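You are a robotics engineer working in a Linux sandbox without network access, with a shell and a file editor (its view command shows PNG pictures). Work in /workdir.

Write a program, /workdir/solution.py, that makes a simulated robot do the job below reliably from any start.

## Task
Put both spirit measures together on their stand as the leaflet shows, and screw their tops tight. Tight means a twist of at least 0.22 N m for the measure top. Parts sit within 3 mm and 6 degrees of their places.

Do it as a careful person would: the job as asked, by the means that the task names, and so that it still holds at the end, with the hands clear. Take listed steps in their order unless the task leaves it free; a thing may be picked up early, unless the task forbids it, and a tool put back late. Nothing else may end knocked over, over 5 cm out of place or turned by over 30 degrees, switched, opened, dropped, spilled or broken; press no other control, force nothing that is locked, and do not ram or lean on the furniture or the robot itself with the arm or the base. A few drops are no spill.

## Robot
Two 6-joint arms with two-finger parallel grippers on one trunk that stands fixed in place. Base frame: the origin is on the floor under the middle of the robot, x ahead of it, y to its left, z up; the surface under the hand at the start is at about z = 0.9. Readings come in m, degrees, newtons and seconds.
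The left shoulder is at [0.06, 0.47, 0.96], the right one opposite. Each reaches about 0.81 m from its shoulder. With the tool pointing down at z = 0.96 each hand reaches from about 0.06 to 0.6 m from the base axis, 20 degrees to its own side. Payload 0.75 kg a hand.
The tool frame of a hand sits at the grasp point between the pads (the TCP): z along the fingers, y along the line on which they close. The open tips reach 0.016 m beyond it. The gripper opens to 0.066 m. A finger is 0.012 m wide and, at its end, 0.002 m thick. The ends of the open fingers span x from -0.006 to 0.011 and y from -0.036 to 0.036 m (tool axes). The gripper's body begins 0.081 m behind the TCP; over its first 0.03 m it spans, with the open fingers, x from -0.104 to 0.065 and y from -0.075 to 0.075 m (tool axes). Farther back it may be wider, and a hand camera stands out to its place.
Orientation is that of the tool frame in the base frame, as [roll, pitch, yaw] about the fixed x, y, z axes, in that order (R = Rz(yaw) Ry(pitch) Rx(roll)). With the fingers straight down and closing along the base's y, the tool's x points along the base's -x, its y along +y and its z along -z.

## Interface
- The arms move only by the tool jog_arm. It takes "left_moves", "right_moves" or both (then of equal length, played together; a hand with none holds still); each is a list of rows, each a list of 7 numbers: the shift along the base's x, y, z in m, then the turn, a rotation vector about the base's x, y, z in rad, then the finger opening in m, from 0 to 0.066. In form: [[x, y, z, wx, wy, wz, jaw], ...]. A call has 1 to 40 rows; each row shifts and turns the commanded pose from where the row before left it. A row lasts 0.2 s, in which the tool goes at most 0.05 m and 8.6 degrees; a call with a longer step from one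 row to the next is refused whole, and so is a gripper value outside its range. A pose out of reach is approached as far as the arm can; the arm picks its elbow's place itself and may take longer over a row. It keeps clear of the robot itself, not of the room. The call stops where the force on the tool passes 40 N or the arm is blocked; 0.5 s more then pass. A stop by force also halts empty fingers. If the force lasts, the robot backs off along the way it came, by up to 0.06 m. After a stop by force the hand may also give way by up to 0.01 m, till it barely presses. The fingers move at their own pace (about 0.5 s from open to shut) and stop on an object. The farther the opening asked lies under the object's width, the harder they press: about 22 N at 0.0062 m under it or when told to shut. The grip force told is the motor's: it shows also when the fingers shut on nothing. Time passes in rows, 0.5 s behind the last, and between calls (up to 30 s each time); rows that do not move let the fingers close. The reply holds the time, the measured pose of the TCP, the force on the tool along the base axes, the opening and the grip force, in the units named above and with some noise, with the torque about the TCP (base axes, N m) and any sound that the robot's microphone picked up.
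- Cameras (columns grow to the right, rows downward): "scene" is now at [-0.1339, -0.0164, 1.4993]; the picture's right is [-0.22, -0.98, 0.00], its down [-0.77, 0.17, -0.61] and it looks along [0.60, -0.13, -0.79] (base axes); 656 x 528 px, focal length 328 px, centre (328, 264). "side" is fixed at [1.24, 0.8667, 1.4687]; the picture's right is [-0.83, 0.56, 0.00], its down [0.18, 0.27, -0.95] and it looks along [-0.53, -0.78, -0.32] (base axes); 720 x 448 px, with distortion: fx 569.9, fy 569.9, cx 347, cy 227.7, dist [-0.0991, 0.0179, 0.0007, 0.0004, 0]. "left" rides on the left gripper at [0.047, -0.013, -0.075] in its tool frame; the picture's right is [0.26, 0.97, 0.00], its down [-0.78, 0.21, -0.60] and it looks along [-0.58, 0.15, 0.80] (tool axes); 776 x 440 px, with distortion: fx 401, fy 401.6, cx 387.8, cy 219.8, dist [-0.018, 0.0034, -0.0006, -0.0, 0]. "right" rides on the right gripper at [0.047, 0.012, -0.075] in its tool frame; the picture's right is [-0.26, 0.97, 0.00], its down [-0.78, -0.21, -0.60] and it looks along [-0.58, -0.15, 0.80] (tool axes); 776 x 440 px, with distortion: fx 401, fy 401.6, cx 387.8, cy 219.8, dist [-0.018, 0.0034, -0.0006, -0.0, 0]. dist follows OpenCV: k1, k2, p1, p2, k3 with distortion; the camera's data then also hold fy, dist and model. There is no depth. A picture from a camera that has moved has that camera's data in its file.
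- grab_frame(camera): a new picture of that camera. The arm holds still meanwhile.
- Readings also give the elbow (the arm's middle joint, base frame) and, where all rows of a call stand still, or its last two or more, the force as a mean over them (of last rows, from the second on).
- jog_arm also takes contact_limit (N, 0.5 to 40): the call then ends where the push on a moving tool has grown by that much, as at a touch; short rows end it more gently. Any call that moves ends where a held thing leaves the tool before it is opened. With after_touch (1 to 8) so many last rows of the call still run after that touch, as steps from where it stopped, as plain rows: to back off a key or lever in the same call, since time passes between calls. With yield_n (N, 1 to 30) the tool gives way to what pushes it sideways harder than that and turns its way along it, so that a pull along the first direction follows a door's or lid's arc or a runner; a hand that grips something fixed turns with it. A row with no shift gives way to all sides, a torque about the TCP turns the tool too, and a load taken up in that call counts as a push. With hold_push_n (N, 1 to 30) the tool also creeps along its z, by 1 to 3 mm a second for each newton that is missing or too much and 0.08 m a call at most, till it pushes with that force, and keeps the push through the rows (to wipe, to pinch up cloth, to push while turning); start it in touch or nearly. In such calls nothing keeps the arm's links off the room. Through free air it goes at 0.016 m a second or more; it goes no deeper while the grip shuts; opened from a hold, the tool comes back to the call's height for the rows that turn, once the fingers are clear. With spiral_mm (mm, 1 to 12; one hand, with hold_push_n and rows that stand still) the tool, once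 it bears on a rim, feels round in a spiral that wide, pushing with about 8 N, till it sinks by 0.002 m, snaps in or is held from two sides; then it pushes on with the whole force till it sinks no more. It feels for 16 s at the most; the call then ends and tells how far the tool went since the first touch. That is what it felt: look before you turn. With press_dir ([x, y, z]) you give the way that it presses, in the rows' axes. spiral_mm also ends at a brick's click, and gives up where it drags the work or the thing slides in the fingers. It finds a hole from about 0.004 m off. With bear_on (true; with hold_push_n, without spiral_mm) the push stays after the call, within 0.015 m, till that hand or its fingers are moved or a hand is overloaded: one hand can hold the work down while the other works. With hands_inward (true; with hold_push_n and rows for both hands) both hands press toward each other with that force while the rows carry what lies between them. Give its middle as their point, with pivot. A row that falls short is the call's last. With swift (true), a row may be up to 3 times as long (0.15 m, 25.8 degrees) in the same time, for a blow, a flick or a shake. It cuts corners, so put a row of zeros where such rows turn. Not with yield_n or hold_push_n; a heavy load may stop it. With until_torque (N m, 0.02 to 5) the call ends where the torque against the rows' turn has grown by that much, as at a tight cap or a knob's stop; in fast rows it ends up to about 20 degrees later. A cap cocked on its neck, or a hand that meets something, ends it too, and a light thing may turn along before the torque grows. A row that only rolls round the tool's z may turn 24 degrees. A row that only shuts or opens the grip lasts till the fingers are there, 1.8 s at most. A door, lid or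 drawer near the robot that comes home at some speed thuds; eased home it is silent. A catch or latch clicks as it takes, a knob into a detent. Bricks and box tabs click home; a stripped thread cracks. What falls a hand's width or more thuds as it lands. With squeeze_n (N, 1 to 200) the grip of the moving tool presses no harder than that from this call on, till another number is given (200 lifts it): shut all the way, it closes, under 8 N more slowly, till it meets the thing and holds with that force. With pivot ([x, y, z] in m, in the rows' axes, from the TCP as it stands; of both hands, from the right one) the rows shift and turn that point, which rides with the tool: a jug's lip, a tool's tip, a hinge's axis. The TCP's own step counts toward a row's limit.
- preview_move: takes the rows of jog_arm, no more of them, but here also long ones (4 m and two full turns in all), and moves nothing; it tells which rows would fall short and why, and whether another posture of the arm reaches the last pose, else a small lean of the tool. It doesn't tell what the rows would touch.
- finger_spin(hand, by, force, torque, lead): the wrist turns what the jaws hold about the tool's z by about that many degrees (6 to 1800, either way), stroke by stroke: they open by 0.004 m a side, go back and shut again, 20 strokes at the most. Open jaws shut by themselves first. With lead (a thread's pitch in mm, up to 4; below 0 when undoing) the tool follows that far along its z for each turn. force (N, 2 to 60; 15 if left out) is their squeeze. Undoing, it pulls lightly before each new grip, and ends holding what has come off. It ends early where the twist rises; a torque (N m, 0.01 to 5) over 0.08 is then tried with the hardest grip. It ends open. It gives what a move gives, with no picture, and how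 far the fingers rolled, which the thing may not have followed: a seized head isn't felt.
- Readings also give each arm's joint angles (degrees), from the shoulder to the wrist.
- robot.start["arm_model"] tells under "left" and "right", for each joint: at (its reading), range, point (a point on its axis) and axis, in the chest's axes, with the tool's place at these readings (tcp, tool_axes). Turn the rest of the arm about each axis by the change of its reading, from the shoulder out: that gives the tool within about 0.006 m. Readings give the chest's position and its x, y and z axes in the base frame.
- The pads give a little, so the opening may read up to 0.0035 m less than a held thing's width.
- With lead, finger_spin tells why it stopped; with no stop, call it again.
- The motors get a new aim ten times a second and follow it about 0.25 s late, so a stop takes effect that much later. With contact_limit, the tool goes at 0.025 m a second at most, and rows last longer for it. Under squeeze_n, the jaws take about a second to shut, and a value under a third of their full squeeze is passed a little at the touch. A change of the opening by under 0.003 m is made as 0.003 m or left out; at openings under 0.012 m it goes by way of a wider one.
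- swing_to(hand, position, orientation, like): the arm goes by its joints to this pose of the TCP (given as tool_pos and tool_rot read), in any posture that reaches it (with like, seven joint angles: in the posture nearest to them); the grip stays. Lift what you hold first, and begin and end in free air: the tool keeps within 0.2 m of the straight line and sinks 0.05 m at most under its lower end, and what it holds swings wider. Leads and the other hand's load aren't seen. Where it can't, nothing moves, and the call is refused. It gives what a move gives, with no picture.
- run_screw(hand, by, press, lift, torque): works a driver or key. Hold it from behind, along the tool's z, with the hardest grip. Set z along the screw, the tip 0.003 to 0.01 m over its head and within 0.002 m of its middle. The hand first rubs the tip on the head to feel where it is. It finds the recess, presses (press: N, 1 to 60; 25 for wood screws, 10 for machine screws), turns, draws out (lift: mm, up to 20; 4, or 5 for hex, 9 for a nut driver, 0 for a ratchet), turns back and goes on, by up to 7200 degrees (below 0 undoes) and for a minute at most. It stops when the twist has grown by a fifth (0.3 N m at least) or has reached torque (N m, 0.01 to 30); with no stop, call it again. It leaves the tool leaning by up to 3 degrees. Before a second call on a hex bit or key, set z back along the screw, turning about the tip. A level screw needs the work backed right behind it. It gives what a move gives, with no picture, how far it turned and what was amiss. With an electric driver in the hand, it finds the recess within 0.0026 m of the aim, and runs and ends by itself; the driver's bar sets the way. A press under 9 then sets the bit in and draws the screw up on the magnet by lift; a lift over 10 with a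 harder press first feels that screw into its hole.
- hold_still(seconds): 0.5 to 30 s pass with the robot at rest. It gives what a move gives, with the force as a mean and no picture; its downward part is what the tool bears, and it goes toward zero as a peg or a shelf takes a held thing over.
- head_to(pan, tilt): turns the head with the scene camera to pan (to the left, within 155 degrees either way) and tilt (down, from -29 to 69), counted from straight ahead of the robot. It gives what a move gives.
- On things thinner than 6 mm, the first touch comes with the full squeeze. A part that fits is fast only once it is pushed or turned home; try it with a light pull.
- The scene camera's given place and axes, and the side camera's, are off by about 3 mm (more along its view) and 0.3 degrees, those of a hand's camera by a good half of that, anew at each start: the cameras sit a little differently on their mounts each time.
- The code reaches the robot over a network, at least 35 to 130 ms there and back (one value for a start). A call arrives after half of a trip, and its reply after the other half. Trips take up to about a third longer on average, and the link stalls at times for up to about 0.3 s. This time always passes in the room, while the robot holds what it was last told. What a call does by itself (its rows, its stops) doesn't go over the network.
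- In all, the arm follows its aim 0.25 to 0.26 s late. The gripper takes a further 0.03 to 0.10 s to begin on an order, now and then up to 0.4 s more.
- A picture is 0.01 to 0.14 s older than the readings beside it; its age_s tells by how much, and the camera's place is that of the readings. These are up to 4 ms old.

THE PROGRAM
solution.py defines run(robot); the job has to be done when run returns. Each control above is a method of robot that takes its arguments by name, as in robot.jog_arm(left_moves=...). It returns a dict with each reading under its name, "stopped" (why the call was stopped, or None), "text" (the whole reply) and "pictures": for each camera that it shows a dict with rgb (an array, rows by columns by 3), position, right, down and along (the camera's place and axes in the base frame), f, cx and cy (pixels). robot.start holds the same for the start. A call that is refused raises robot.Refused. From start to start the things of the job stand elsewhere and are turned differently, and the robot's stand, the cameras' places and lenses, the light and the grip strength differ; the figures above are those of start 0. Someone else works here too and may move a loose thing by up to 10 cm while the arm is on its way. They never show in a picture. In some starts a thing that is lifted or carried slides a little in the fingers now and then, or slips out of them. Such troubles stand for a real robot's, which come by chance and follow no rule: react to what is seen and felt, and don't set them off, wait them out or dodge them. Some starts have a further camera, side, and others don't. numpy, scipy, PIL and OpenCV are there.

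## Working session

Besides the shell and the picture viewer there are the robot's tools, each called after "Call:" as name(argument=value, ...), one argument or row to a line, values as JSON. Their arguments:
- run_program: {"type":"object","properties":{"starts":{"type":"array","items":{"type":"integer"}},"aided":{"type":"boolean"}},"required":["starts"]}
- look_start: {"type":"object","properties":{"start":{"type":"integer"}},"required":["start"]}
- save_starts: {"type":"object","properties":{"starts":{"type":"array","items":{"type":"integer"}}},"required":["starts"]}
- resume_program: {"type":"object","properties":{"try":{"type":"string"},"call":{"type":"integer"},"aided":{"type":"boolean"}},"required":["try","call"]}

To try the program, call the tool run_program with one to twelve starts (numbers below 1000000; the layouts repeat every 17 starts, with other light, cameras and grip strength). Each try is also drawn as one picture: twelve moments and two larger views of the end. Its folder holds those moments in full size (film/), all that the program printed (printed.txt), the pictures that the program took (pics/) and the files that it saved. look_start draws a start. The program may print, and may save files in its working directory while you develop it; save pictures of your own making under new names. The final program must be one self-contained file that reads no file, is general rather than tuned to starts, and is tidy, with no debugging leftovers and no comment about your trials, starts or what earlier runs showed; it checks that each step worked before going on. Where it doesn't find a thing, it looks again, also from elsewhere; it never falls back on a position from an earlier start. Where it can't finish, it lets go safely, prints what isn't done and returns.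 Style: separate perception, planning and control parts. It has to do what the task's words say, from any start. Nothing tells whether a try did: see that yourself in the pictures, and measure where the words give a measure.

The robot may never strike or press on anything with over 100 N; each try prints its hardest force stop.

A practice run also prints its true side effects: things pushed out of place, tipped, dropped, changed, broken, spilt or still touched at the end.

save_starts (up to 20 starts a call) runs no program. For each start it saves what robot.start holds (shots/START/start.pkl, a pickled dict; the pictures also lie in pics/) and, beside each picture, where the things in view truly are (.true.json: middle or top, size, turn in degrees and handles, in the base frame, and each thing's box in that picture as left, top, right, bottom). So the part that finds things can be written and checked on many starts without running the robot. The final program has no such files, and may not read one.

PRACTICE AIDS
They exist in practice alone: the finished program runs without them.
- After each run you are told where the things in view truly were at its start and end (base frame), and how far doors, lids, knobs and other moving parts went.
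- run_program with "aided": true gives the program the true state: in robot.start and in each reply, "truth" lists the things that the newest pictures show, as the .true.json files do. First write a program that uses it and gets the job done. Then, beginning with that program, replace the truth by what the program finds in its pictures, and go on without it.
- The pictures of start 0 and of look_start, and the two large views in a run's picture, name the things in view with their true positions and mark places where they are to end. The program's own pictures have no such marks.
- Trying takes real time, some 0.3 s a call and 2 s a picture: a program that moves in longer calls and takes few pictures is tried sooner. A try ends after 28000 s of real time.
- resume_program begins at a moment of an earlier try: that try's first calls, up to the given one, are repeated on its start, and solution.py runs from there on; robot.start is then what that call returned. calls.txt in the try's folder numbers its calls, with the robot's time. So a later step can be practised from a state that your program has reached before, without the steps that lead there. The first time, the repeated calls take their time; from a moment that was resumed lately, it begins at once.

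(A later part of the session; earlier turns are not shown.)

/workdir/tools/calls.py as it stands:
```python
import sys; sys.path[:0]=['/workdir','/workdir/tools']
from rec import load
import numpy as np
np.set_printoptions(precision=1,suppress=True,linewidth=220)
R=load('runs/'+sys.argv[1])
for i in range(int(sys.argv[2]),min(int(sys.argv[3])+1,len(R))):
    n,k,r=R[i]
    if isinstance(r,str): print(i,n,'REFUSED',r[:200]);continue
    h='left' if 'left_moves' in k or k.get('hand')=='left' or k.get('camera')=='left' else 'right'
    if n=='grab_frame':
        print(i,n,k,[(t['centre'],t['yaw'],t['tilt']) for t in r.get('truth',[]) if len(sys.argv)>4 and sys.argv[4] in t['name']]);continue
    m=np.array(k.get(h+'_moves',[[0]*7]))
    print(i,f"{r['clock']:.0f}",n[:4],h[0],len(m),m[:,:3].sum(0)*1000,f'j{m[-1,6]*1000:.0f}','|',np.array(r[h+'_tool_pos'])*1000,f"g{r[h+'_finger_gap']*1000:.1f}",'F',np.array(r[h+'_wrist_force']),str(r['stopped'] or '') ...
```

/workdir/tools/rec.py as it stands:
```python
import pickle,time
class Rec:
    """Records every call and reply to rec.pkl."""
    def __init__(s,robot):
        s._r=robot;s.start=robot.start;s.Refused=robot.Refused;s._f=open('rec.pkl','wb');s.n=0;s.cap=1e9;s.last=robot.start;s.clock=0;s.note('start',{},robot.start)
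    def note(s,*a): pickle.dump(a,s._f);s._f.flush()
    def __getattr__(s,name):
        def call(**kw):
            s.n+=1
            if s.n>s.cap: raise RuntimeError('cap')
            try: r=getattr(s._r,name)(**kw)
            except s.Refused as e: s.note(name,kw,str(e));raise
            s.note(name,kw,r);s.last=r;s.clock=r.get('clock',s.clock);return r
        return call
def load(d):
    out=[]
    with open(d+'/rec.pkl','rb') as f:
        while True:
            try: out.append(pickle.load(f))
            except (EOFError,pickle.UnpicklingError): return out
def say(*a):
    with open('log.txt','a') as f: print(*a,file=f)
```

View /workdir/view/m.png

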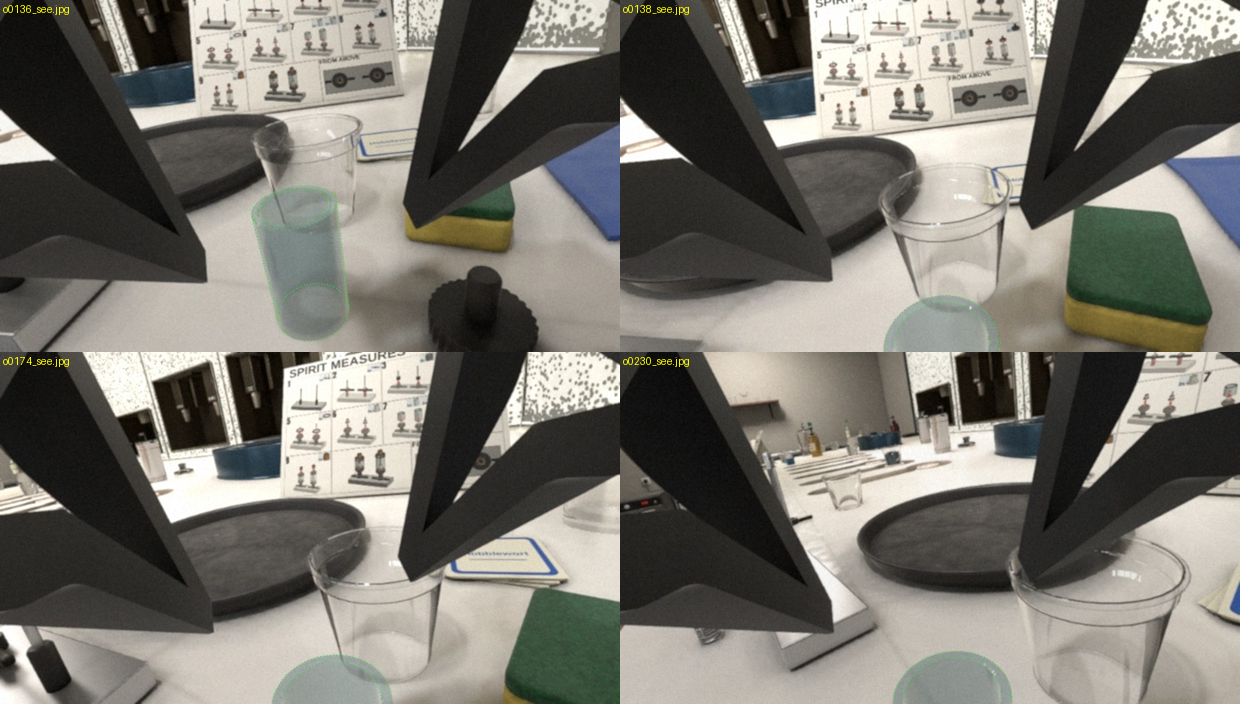

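```bash
cd /workdir; awk '$1>=305 && $1<=366' runs/045_start188/log.txt | cut -c1-120; python tools/calls.py 045_start188 311 324 | cut -c1-120;  python tools/calls.py 045_start188 330 360 | cut -c1-120; echo; awk '$1>=405 && $1<=450' runs/045_start180/log.txt | cut -c1-150; echo; awk '$1>=371 && $1<=392' runs/045_start181/log.txt | cut -c1-150
```

```text
 306   643   stand 2mm sup 0.69 share 0.93 off 0.3 yaw -0.0
 306   643   seat 1.00 [ 0.   0.3  0.3  1.3  0.7 -0. ] []
 306   643 == valve body 50 ml
 306   643 pick valve body right [ 523.5 -569.4] [-15.  20.]
 308   649   see 0.95 (0.60) [-0.2  0.5  1.3] 
 310   651   see 0.89 (0.49) [-1.   0.9  1.8] 
 313   656   reach 3 [ 0.2  1.  -0.3]
 315   659 !! close missed
 321   665   reach 6 [ 0.6  0.1 -1.3]
 323   669 !! close missed
 323   669 !! Setback pick_up the fingers have missed the part
 323   669   draw back
 325   673 pick valve body right [ 523.9 -569.6] [ 0. 35.]
 327   676   see 0.96 (0.56) [-5.2 -7.   0.4] 
 329   679   see 0.84 (0.34) [-1.8  1.   1.8] 
 331   683   reach 2 [-0.3  0.4  0.6]
 333   686 !! close missed
 344   698   reach 11 [-0.3  0.4 -1.7]
 346   701 !! close missed
 346   701 !! Setback pick_up the fingers have missed the part
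 346   701   draw back
 348   705 pick valve body right [ 519.2 -576.6] [-15.1  30. ]
 350   708   see 0.92 (0.58) [ 1.6 -0.1  1.3] 
 352   711   see 0.89 (0.38) [0.6 0.  2. ] 
 354   714   reach 2 [0.4 1.1 0.8]
 356   717 !! close missed
 358   720   reach 2 [-0.3  0.1  0.4]
 361   724   held 0.76 0.76 [ 2.3 -0.2  3.  -0.   1.   0. ] gap 31.1
 363   732   held 0.74 0.75 [ 0.1  0.   0.   0.  -0.4 -0. ] gap 31.2
 363   732   stand 2mm sup 0.72 share 0.52 off 1.3 yaw 0.3
311 653 jog_ r 6 [ -3.8   0.3 -35.7] j55 | [ 514.6 -577.   938.7] g56.0 F [ 1.3 -0.1  2.7] 
312 655 jog_ r 5 [-0.6  4.  -8.3] j55 | [ 513.4 -573.6  930.6] g56.0 F [ 0.7 -0.1  2.5] 
313 656 jog_ r 2 [ 0.1 -2.1  0.4] j55 | [ 513.7 -574.7  930.2] g56.0 F [ 1.8 -0.3  2.6] 
314 657 jog_ r 2 [0. 0. 0.] j0 | [ 513.8 -574.6  929.8] g39.8 F [0.8 0.6 3.4] 
315 659 jog_ r 2 [0. 0. 0.] j55 | [ 513.8 -574.5  929.5] g55.0 F [0.6 0.6 3.1] 
316 660 jog_ r 3 [ 1.6 -4.  26.5] j55 | [ 512.1 -577.5  937. ] g55.0 F [-0.8  0.3 -4.8] 
317 661 jog_ r 2 [2.4 1.6 0.4] j55 | [ 514.  -576.5  937.8] g55.0 F [-0.2  0.6 -2.6] 
318 662 jog_ r 4 [ -3.7   3.6 -23.5] j55 | [ 515.6 -576.   933. ] g55.0 F [ 1.  -0.5  1.7] 
319 663 jog_ r 2 [-3.2  0.9 -1.1] j55 | [ 512.9 -574.3  931.5] g55.0 F [ 1.5 -1.   1.4] 
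320 664 jog_ r 2 [ 1.7 -2.1  0.9] j55 | [ 512.8 -574.4  931.1] g55.0 F [-1.2  0.1  0.4] 
321 665 jog_ r 2 [ 0.7 -1.3  0.5] j55 | [ 514.1 -575.7  931.3] g55.0 F [ 1.3 -0.9  1.4] 
322 667 jog_ r 2 [0. 0. 0.] j0 | [ 513.9 -575.4  930.7] g36.1 F [ 3.4 -0.4  4.5] 
323 669 jog_ r 2 [0. 0. 0.] j55 | [ 514.  -575.5  930.8] g55.1 F [-1.2 -0.7 -0.5] 
324 670 jog_ r 2 [0. 0. 0.] j55 | [ 514.  -575.5  930.8] g55.1 F [-2.1 -0.8  0.3] 
330 681 jog_ r 5 [ -3.7  -0.2 -30.6] j55 | [ 507.2 -579.5  935.6] g56.0 F [ 1.7 -0.1  2.8] 
331 683 jog_ r 5 [ 0.4  3.4 -8.1] j55 | [ 506.7 -578.   928. ] g56.0 F [ 1.1 -0.5  2.8] 
332 684 jog_ r 2 [0. 0. 0.] j0 | [ 506.2 -577.4  926.9] g39.8 F [-0.6 -0.3  2.6] 
333 686 jog_ r 2 [0. 0. 0.] j55 | [ 506.2 -577.3  926.5] g55.0 F [-1.9  1.1  0.9] 
334 687 jog_ r 3 [ 3.2 -4.4 26.7] j55 | [ 503.3 -579.4  935.2] g55.0 F [-0.8  1.  -4.1] 
335 688 jog_ r 2 [4.4 0.8 3. ] j55 | [ 508.6 -579.8  939. ] g55.0 F [ 1.4 -0.3 -1.7] 
336 689 jog_ r 2 [-2.5  1.7 -2.1] j55 | [ 506.8 -577.1  938.4] g55.0 F [ 0.   0.4 -3.2] 
337 690 jog_ r 6 [ -2.1   1.7 -26.7] j55 | [ 509.7 -578.2  929. ] g55.0 F [ 0.1 -0.1  2.5] 
338 692 jog_ r 2 [-3.7 -0.2 -2.2] j55 | [ 506.1 -577.4  924.8] g55.0 F [-1.9  1.3  0.7] 
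339 692 jog_ r 2 [ 2.  -1.4  1.4] j55 | [ 505.8 -578.8  924.9] g55.0 F [-0.8  0.1  0.8] 
340 694 jog_ r 2 [1.3 0.5 0.7] j55 | [ 507.8 -578.5  926. ] g55.0 F [-1.2 -0.4  2.1] 
341 695 jog_ r 4 [-1.  -2.9 17.3] j55 | [ 508.1 -580.5  932.4] g55.0 F [ 5.5 -1.  -0.8] 
342 696 jog_ r 2 [-2.   2.3 -1.7] j55 | [ 506.  -578.5  931.6] g55.0 F [ 4.6 -0.4 -1.8] 
343 697 jog_ r 3 [  1.9   2.2 -15.3] j55 | [ 508.2 -575.9  928.2] g55.0 F [0.1 0.1 1.9] 
344 698 jog_ r 2 [-2.1 -2.5 -0.9] j55 | [ 506.8 -578.3  927.9] g55.0 F [0.4 0.  0.6] 
345 700 jog_ r 2 [0. 0. 0.] j0 | [ 505.8 -578.3  926.8] g39.8 F [-2.9 -0.9  0.8] 
346 701 jog_ r 2 [0. 0. 0.] j55 | [ 505.8 -578.   926.7] g55.0 F [-3.5  1.4  0.3] 
347 702 jog_ r 2 [0. 0. 0.] j55 | [ 505.8 -578.1  926.7] g55.0 F [-2.5  0.8  0.8] 
348 705 jog_ r 15 [ -3.   -5.1 174.7] j55 | [ 506.9 -583.6 1085.1] g55.0 F [ 0.7  0.4 -5. ] 
349 708 jog_ r 10 [-67.2  40.6 -99.6] j66 | [ 437.6 -545.4  994.1] g65.9 F [ 7.2 -0.6  1.4] 
350 grab_frame {'camera': 'right'} []
351 711 jog_ r 7 [ 75.  -39.4 -31.8] j55 | [ 509.6 -582.8  965.7] g55.9 F [-6.1  1.7 -1.4] 
352 grab_frame {'camera': 'right'} []
353 713 jog_ r 5 [ -2.8   0.3 -34. ] j55 | [ 509.8 -582.5  937.6] g55.9 F [0.2 0.6 2.1] 
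354 714 jog_ r 5 [ 1.   2.8 -7.7] j55 | [ 510.5 -581.4  930.6] g55.9 F [ 1.5 -0.8  3.1] 
355 716 jog_ r 2 [0. 0. 0.] j0 | [ 510.  -581.5  928.7] g40.1 F [ 0.3 -0.4  1.6] 
356 717 jog_ r 2 [0. 0. 0.] j55 | [ 510.2 -581.6  927.9] g55.1 F [-1.6 -0.3  0.3] 
357 719 jog_ r 4 [ 1.9 -4.  27.6] j55 | [ 508.4 -582.2  938.1] g55.1 F [-1.6  0.2 -4.5] 
358 720 jog_ r 5 [ -0.3   2.7 -23.8] j55 | [ 509.8 -582.4  932.3] g55.1 F [-1.2  1.3  2.2] 
359 722 jog_ r 2 [0. 0. 0.] j0 | [ 510.4 -582.6  932.4] g31.2 F [-2.  1.  2.] 
360 724 jog_ r 4 [ 1.5 -0.6 52.7] j0 | [ 510.1 -582.6  967. ] g31.1 F [ 0.  -0.1 -3.9] 

 405   830   held 0.37 0.30 [ 0.4  0.4  2.6 -0.6  1.4  0. ] gap 39.5
 405   830   stand 2mm sup 0.71 share 0.09 off 0.7 yaw 0.4
 414   845   reach 8 [-0.3 -0.7  2.8]
 416   864   ~ 17s dz -1.6 None ['the left tool went since the first touch: [0.0001, 0.0, -0.0015]']
 417   866   rim 79 [ 0.7 -0.3  6.8] -> [5.3 3.4 2.3]
 422   877   held 0.30 0.30 [-0.2  0.1  1.   0.4  1.2  0. ] gap 39.5
 424   881   let go z 9.4 gap 39.5
 426   884   down [305.4 124.3]
 428   887   stand 2mm sup 0.69 share 0.96 off 0.4 yaw 0.2
 428   887 !! Setback put_on the part could not be put on as it was held
 428   887   draw back
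 430   890 pick short chamber right [305.4 124.3] [ 0. 30.]
 433   905   see 0.75 (0.41) [-1.4  2.8 -0.9] 
 435   908   see 0.90 (0.15) [-0.7 -0.8  0.1] 
 439   914   reach 4 [-0.5  0.2 -2. ]
 442   918   held 0.44 0.44 [-0.3 -0.  -0.5 -0.5 -0.5 -0. ] gap 39.9
 444   924   held 0.52 0.52 [ 0.4 -0.2  0.1  0.1 -0.3 -0. ] gap 39.9
 444   924   stand 2mm sup 0.60 share 0.41 off 1.0 yaw 0.2
 447   931   reach 2 [ 0.2 -0.2  0.3]
 448   934   rim 79 [0.2 0.2 4.3] -> [-0.7 -0.8 -6.7]
 448   934   let go [-0.7 -0.8 72.3] gap 39.9

 371   680   stand 2mm sup 0.76 share 1.00 off 0.4 yaw -0.1
 371   680   seat 1.02 [-0.6 -0.2  1.1  1.8  0.5 -0. ] []
 371   680 == plunger 50 ml
 371   680 pick plunger left [401.9 284.7] [ 0. 35.]
 374   689   see 0.99 (0.66) [ 0.1  0.3 -0.1] 
 376   691   see 0.00 (0.00) [-0.  0. -0.] []
 376   691 !! Setback pick_up the part is not where it was
 376   691   draw back
 378   695 ?? search plunger
 380   700   discover 1 ['plunger'] doubt []
 380   700    found after 1 [(array([332.4, 286.7,  -0. ]), [1.0, 0.0])]
 380   700 pick plunger left [332.4 286.7] [ 0. 35.]
 382   705   see 0.86 (0.57) [ 1.1 -0.1 -0.7] 
 384   709   see 0.87 (0.36) [ 0.5  0.5 -0.2] 
 388   714   reach 4 [0.1 0.3 1.8]
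 391   717   held 0.70 0.66 [ 0.1  0.  -0.1  0.3 -2.   0. ] gap 13.2
```

```bash
cd /workdir; (python tools/calls.py 045_start182 314 336; echo; python tools/calls.py 045_start185 434 447; echo; python tools/calls.py 043_start168 417 428; echo;  python tools/calls.py 043_start175 306 317; echo; python tools/calls.py 045_start183 416 424 ) | cut -c1-125; awk '$1>=309 && $1<=345' runs/045_start182/log.txt | cut -c1-120; awk '$1>=413 && $1<=428' runs/045_start183/log.txt | cut -c1-120
```

```text
314 641 jog_ r 4 [ -0.7  -1.4 -11.1] j64 | [ 496.2 -437.8  932.7] g66.0 F [1.7 0.4 2.9] 
315 643 jog_ r 5 [-0.1  3.4 -5.9] j64 | [ 496.4 -437.4  925.8] g66.0 F [1.5 0.  2.9] 
316 644 jog_ r 2 [0. 0. 0.] j0 | [ 496.4 -437.4  925.4] g49.0 F [0.1 0.2 4.8] 
317 646 jog_ r 5 [0. 0. 0.] j0 | [ 496.5 -437.4  925.4] g49.0 F [ 0.  -1.   5.8] 
318 647 jog_ r 2 [0. 0. 0.] j64 | [ 496.3 -437.5  925. ] g64.0 F [-0.4  0.3  2.1] 
319 648 jog_ r 3 [ 2.3  1.7 26.2] j64 | [ 495.  -436.2  933.2] g64.0 F [-1.3 -0.5 -3.7] 
320 650 jog_ r 4 [ -0.9  -4.4 -20.9] j64 | [ 497.  -436.7  931. ] g64.0 F [ 0.9 -1.   2. ] 
321 651 jog_ r 3 [-1.8  2.2 -2.3] j64 | [ 495.7 -437.6  928.1] g64.0 F [-2.8 -0.5  0.4] 
322 653 jog_ r 2 [0. 0. 0.] j0 | [ 495.6 -437.6  927.9] g49.2 F [-0.8 -1.3  2.6] 
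323 654 jog_ r 5 [0. 0. 0.] j0 | [ 495.6 -437.5  927.8] g49.2 F [-1.8  0.2  3.3] 
324 656 jog_ r 2 [0. 0. 0.] j64 | [ 495.4 -437.5  927.6] g64.2 F [0.7 0.2 2.3] 
325 656 jog_ r 2 [0. 0. 0.] j64 | [ 495.3 -437.2  927.3] g64.2 F [ 0.9 -0.9  1.8] 
326 660 jog_ r 15 [  0.6  -2.1 165. ] j64 | [ 496.5 -437.8 1089.2] g64.2 F [-9.3 -0.9 -4.9] 
327 667 jog_ r 29 [-13.6  44.7 -94.2] j66 | [ 481.3 -396.3  996.3] g64.2 F [-7.4 -1.7 -3.1] 
328 grab_frame {'camera': 'right'} []
329 670 jog_ r 7 [-13.4  33.5 -57.9] j64 | [ 470.4 -363.3  942.7] g64.2 F [1.9 0.1 3.2] 
330 grab_frame {'camera': 'right'} []
331 672 jog_ r 4 [ -1.3   0.  -11. ] j64 | [ 468.9 -362.2  931.6] g64.2 F [1.  0.6 2.3] 
332 673 jog_ r 4 [ 0.7 -3.5 -5.8] j64 | [ 469.3 -363.   925.7] g64.2 F [2.3 0.7 2.3] 
333 676 jog_ r 2 [0. 0. 0.] j0 | [ 469.4 -364.4  924. ] g19.3 F [ 0.3 -0.5  5.6] 
334 677 jog_ r 5 [0. 0. 0.] j0 | [ 469.4 -364.4  924. ] g19.3 F [-0.5 -0.1  5.5] 
335 679 jog_ r 4 [ 1.9 -0.7 50.9] j0 | [ 468.3 -364.9  957.1] g19.3 F [-0.3  0.2 -3.7] 
336 grab_frame {'camera': 'right'} []

434 818 jog_ r 4 [  0.9  -3.6 -10.8] j64 | [ 514.5 -370.4  932. ] g66.0 F [1.3 0.8 3. ] 
435 820 jog_ r 5 [-1.5  3.9 -6.7] j64 | [ 515.2 -369.5  925.6] g66.0 F [ 2.2 -0.1  2.3] 
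436 821 jog_ r 2 [-2.8  0.2 -0.1] j64 | [ 513.6 -368.2  924. ] g66.0 F [-0.8 -0.7  1.7] 
437 822 jog_ r 2 [0. 0. 0.] j0 | [ 512.3 -367.8  923. ] g49.2 F [-0.4 -1.3  4.9] 
438 824 jog_ r 5 [0. 0. 0.] j0 | [ 512.3 -367.7  923. ] g49.2 F [0.2 0.2 4.9] 
439 825 jog_ r 2 [0. 0. 0.] j64 | [ 512.2 -367.9  922.8] g64.2 F [-0.9 -0.8  1.4] 
440 827 jog_ r 4 [ 5.8 -4.2 28. ] j64 | [ 514.2 -368.8  930.2] g64.2 F [ 0.2  0.4 -3.9] 
441 828 jog_ r 4 [-3.1  2.  -6.6] j64 | [ 514.2 -368.6  928.8] g64.2 F [8.1 1.6 0.5] 
442 830 jog_ r 2 [0. 0. 0.] j0 | [ 513.9 -368.5  929.1] g19.2 F [8.8 1.  0.1] 
443 832 jog_ r 5 [0. 0. 0.] j0 | [ 513.7 -368.5  929.1] g19.2 F [7.3 1.5 0. ] 
444 833 jog_ r 4 [ 0.8  0.1 38.6] j0 | [ 511.7 -368.6  963.5] g19.2 F [-1.7 -0.2 -4.4] 
445 grab_frame {'camera': 'right'} []
446 838 jog_ r 17 [-179.1   77.6   80.4] j0 | [ 340.  -291.5 1057.6] g19.2 F [6.6 3.5 2.1] 
447 grab_frame {'camera': 'right'} []

417 grab_frame {'camera': 'right'} []
418 855 jog_ r 4 [ -6.6   0.8 -14.8] j64 | [ 516.6 -368.9  931.9] g66.0 F [ 1.5 -0.1  2.3] 
419 856 jog_ r 5 [-1.7 -0.7 -7.9] j64 | [ 514.2 -368.4  923.1] g66.0 F [ 2.3 -0.9  2.3] 
420 858 jog_ r 2 [0. 0. 0.] j0 | [ 513.2 -368.2  920.9] g49.1 F [-2.1 -0.3  1.9] 
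421 860 jog_ r 5 [0. 0. 0.] j0 | [ 513.2 -368.2  920.8] g49.1 F [-1.8 -1.6  3.4] 
422 861 jog_ r 2 [0. 0. 0.] j64 | [ 513.2 -368.4  920.7] g64.1 F [-1.1 -0.7  1.2] 
423 862 jog_ r 4 [ 5.3 -2.6 29.2] j64 | [ 515.1 -368.5  930.4] g64.1 F [-1.8  0.3 -4.4] 
424 864 jog_ r 4 [ -2.4  -0.8 -12.7] j64 | [ 515.3 -370.4  927.5] g64.1 F [7.5 1.1 0.7] 
425 865 jog_ r 2 [-1.   1.3  0. ] j64 | [ 514.8 -369.2  927.5] g64.1 F [ 3.4  0.1 -0.5] 
426 868 jog_ r 2 [0. 0. 0.] j0 | [ 513.5 -369.4  926.9] g19.4 F [4.5 1.4 0.1] 
427 869 jog_ r 5 [0. 0. 0.] j0 | [ 513.4 -369.5  927. ] g19.4 F [4.6 0.3 0.7] 
428 871 jog_ r 4 [ 2.9 -0.4 43.2] j0 | [ 516.1 -369.6  961.6] g19.4 F [-1.6  0.3 -4.6] 

306 608 jog_ r 3 [ 0.2 -3.1 -9.6] j64 | [ 439.2 -394.1  933.7] g65.7 F [1.1 0.2 2.4] 
307 610 jog_ r 4 [-1.6  3.7 -5.2] j64 | [ 437.6 -392.4  928.8] g65.7 F [ 1.4 -0.7  2.5] 
308 612 jog_ r 2 [0. 0. 0.] j0 | [ 436.8 -390.7  926.7] g49.2 F [ 1.1 -0.2  4.3] 
309 613 jog_ r 5 [0. 0. 0.] j0 | [ 436.8 -390.7  926.7] g49.2 F [ 0.1 -1.3  6.4] 
310 615 jog_ r 2 [0. 0. 0.] j64 | [ 436.8 -390.8  926.8] g64.2 F [-1.6 -0.3 -0.2] 
311 616 jog_ r 3 [ 4.5 -3.6 24.8] j64 | [ 437.4 -395.2  936.2] g64.2 F [-0.5 -0.1 -4.5] 
312 617 jog_ r 2 [1.8 2.3 0.7] j64 | [ 438.1 -393.4  937.5] g64.2 F [ 1.  -0.1 -3. ] 
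313 619 jog_ r 5 [ -4.5   1.9 -22.4] j64 | [ 438.7 -391.1  932.4] g64.2 F [0.3 0.4 2.5] 
314 620 jog_ r 2 [-1.9 -1.5 -0.4] j64 | [ 438.  -391.9  931.2] g64.2 F [ 0.9 -0.4  1.7] 
315 622 jog_ r 2 [0. 0. 0.] j0 | [ 437.  -391.6  930.9] g19.3 F [ 0.3 -0.4  9.9] 
316 624 jog_ r 5 [0. 0. 0.] j0 | [ 437.1 -391.5  931. ] g19.3 F [ 2.  -0.7  8.6] 
317 626 jog_ r 4 [ 2.7  0.4 50.4] j0 | [ 437.7 -391.1  966. ] g19.3 F [ 0.   0.5 -3.8] 

416 828 jog_ r 3 [ 2.6 -4.7 -8.4] j64 | [ 447.4 -379.8  934.7] g66.1 F [0.7 0.  2.8] 
417 829 jog_ r 5 [-0.8  2.1 -6.8] j64 | [ 447.5 -380.7  929.1] g66.1 F [ 0.5 -0.1  3.2] 
418 830 jog_ r 2 [-1.7  2.1  0.5] j64 | [ 447.3 -379.   928.3] g66.1 F [-1.5  0.3  1.3] 
419 832 jog_ r 2 [0. 0. 0.] j0 | [ 446.  -378.3  927.5] g34.7 F [0.5 0.6 2.2] stopped in row 2 (right hand): the held thing l
420 833 jog_ r 5 [0. 0. 0.] j0 | [ 446.  -378.2  927.4] g19.2 F [ 0.1 -0.3  0.1] 
421 835 jog_ r 4 [ 0.1 -0.1 42.6] j0 | [ 446.4 -378.   962.3] g19.2 F [-0.3 -0.4 -4. ] 
422 grab_frame {'camera': 'right'} []
423 842 jog_ r 30 [-92.9 197.8  85.2] j0 | [ 356.  -178.1 1048.4] g19.2 F [5.1 5.  2.8] 
424 grab_frame {'camera': 'right'} []
 309   631   stand 2mm sup 0.67 share 0.98 off 0.6 yaw 0.0
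 309   631   seat 1.03 [ 0.1  0.1  0.5  0.1  0.4 -0. ] []
 309   631 == seal ring 25 ml
 309   631 pick seal ring right [ 505.1 -427.9] [-75.6  10. ]
 311   637   see 0.99 [-1.2 -0.1  1.1] 
 313   639   see 0.95 [-1.1  0.2  0.9] 
 315   643   reach 2 [ 0.1 -0.5 -0.9]
 318   647 !! close missed
 321   651   reach 3 [-0.7 -0.7 -0.7]
 324   656 !! close missed
 324   656 !! Setback pick_up the fingers have missed the part
 324   656   draw back
 326   660 pick seal ring right [ 479.  -357.2] [94.4 10. ]
 328   667   see 1.07 [-0.7  0.5  0.6] 
 330   670   see 0.92 [-0.2  0.1  0.6] 
 332   673   reach 2 [ 0.3  0.2 -0.1]
 336   679   held 0.61 0.62 [ 1.  -0.1  0.2  0.  -1.4 -0.1] gap 19.3
 338   686   held 0.63 0.76 [ 0.4 -0.1 -0.2  0.  -1.9 -0.3] gap 19.3
 338   686   stand 2mm sup 0.78 share 0.18 off 0.9 yaw 0.0
 341   692   held 0.71 0.71 [-0.2  0.  -0.1 -0.   2.5  0. ] gap 40.8
 413   824   see 1.05 [-0.2  0.3  0.2] 
 415   826   see 0.95 [-0.2 -0.1  0.4] 
 418   830   reach 3 [0.3 0.3 0.2]
 419   832 !! stop stopped in row 2 (right hand): the held thing left the tool; the commanded pose is now the measured 
 422   835   held 0.69 0.66 [ 1.   0.1  0.  -0.  -1.2  0.6] gap 19.2
 424   842   held 0.63 0.67 [ 0.2 -0.1 -0.4  0.  -0.6  0.6] gap 19.2
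 424   842   stand 2mm sup 0.67 share 0.57 off 0.4 yaw -0.0
 427   847   held 0.70 0.70 [-0.1  0.1 -0.1  0.4  1.1  0. ] gap 40.9
```

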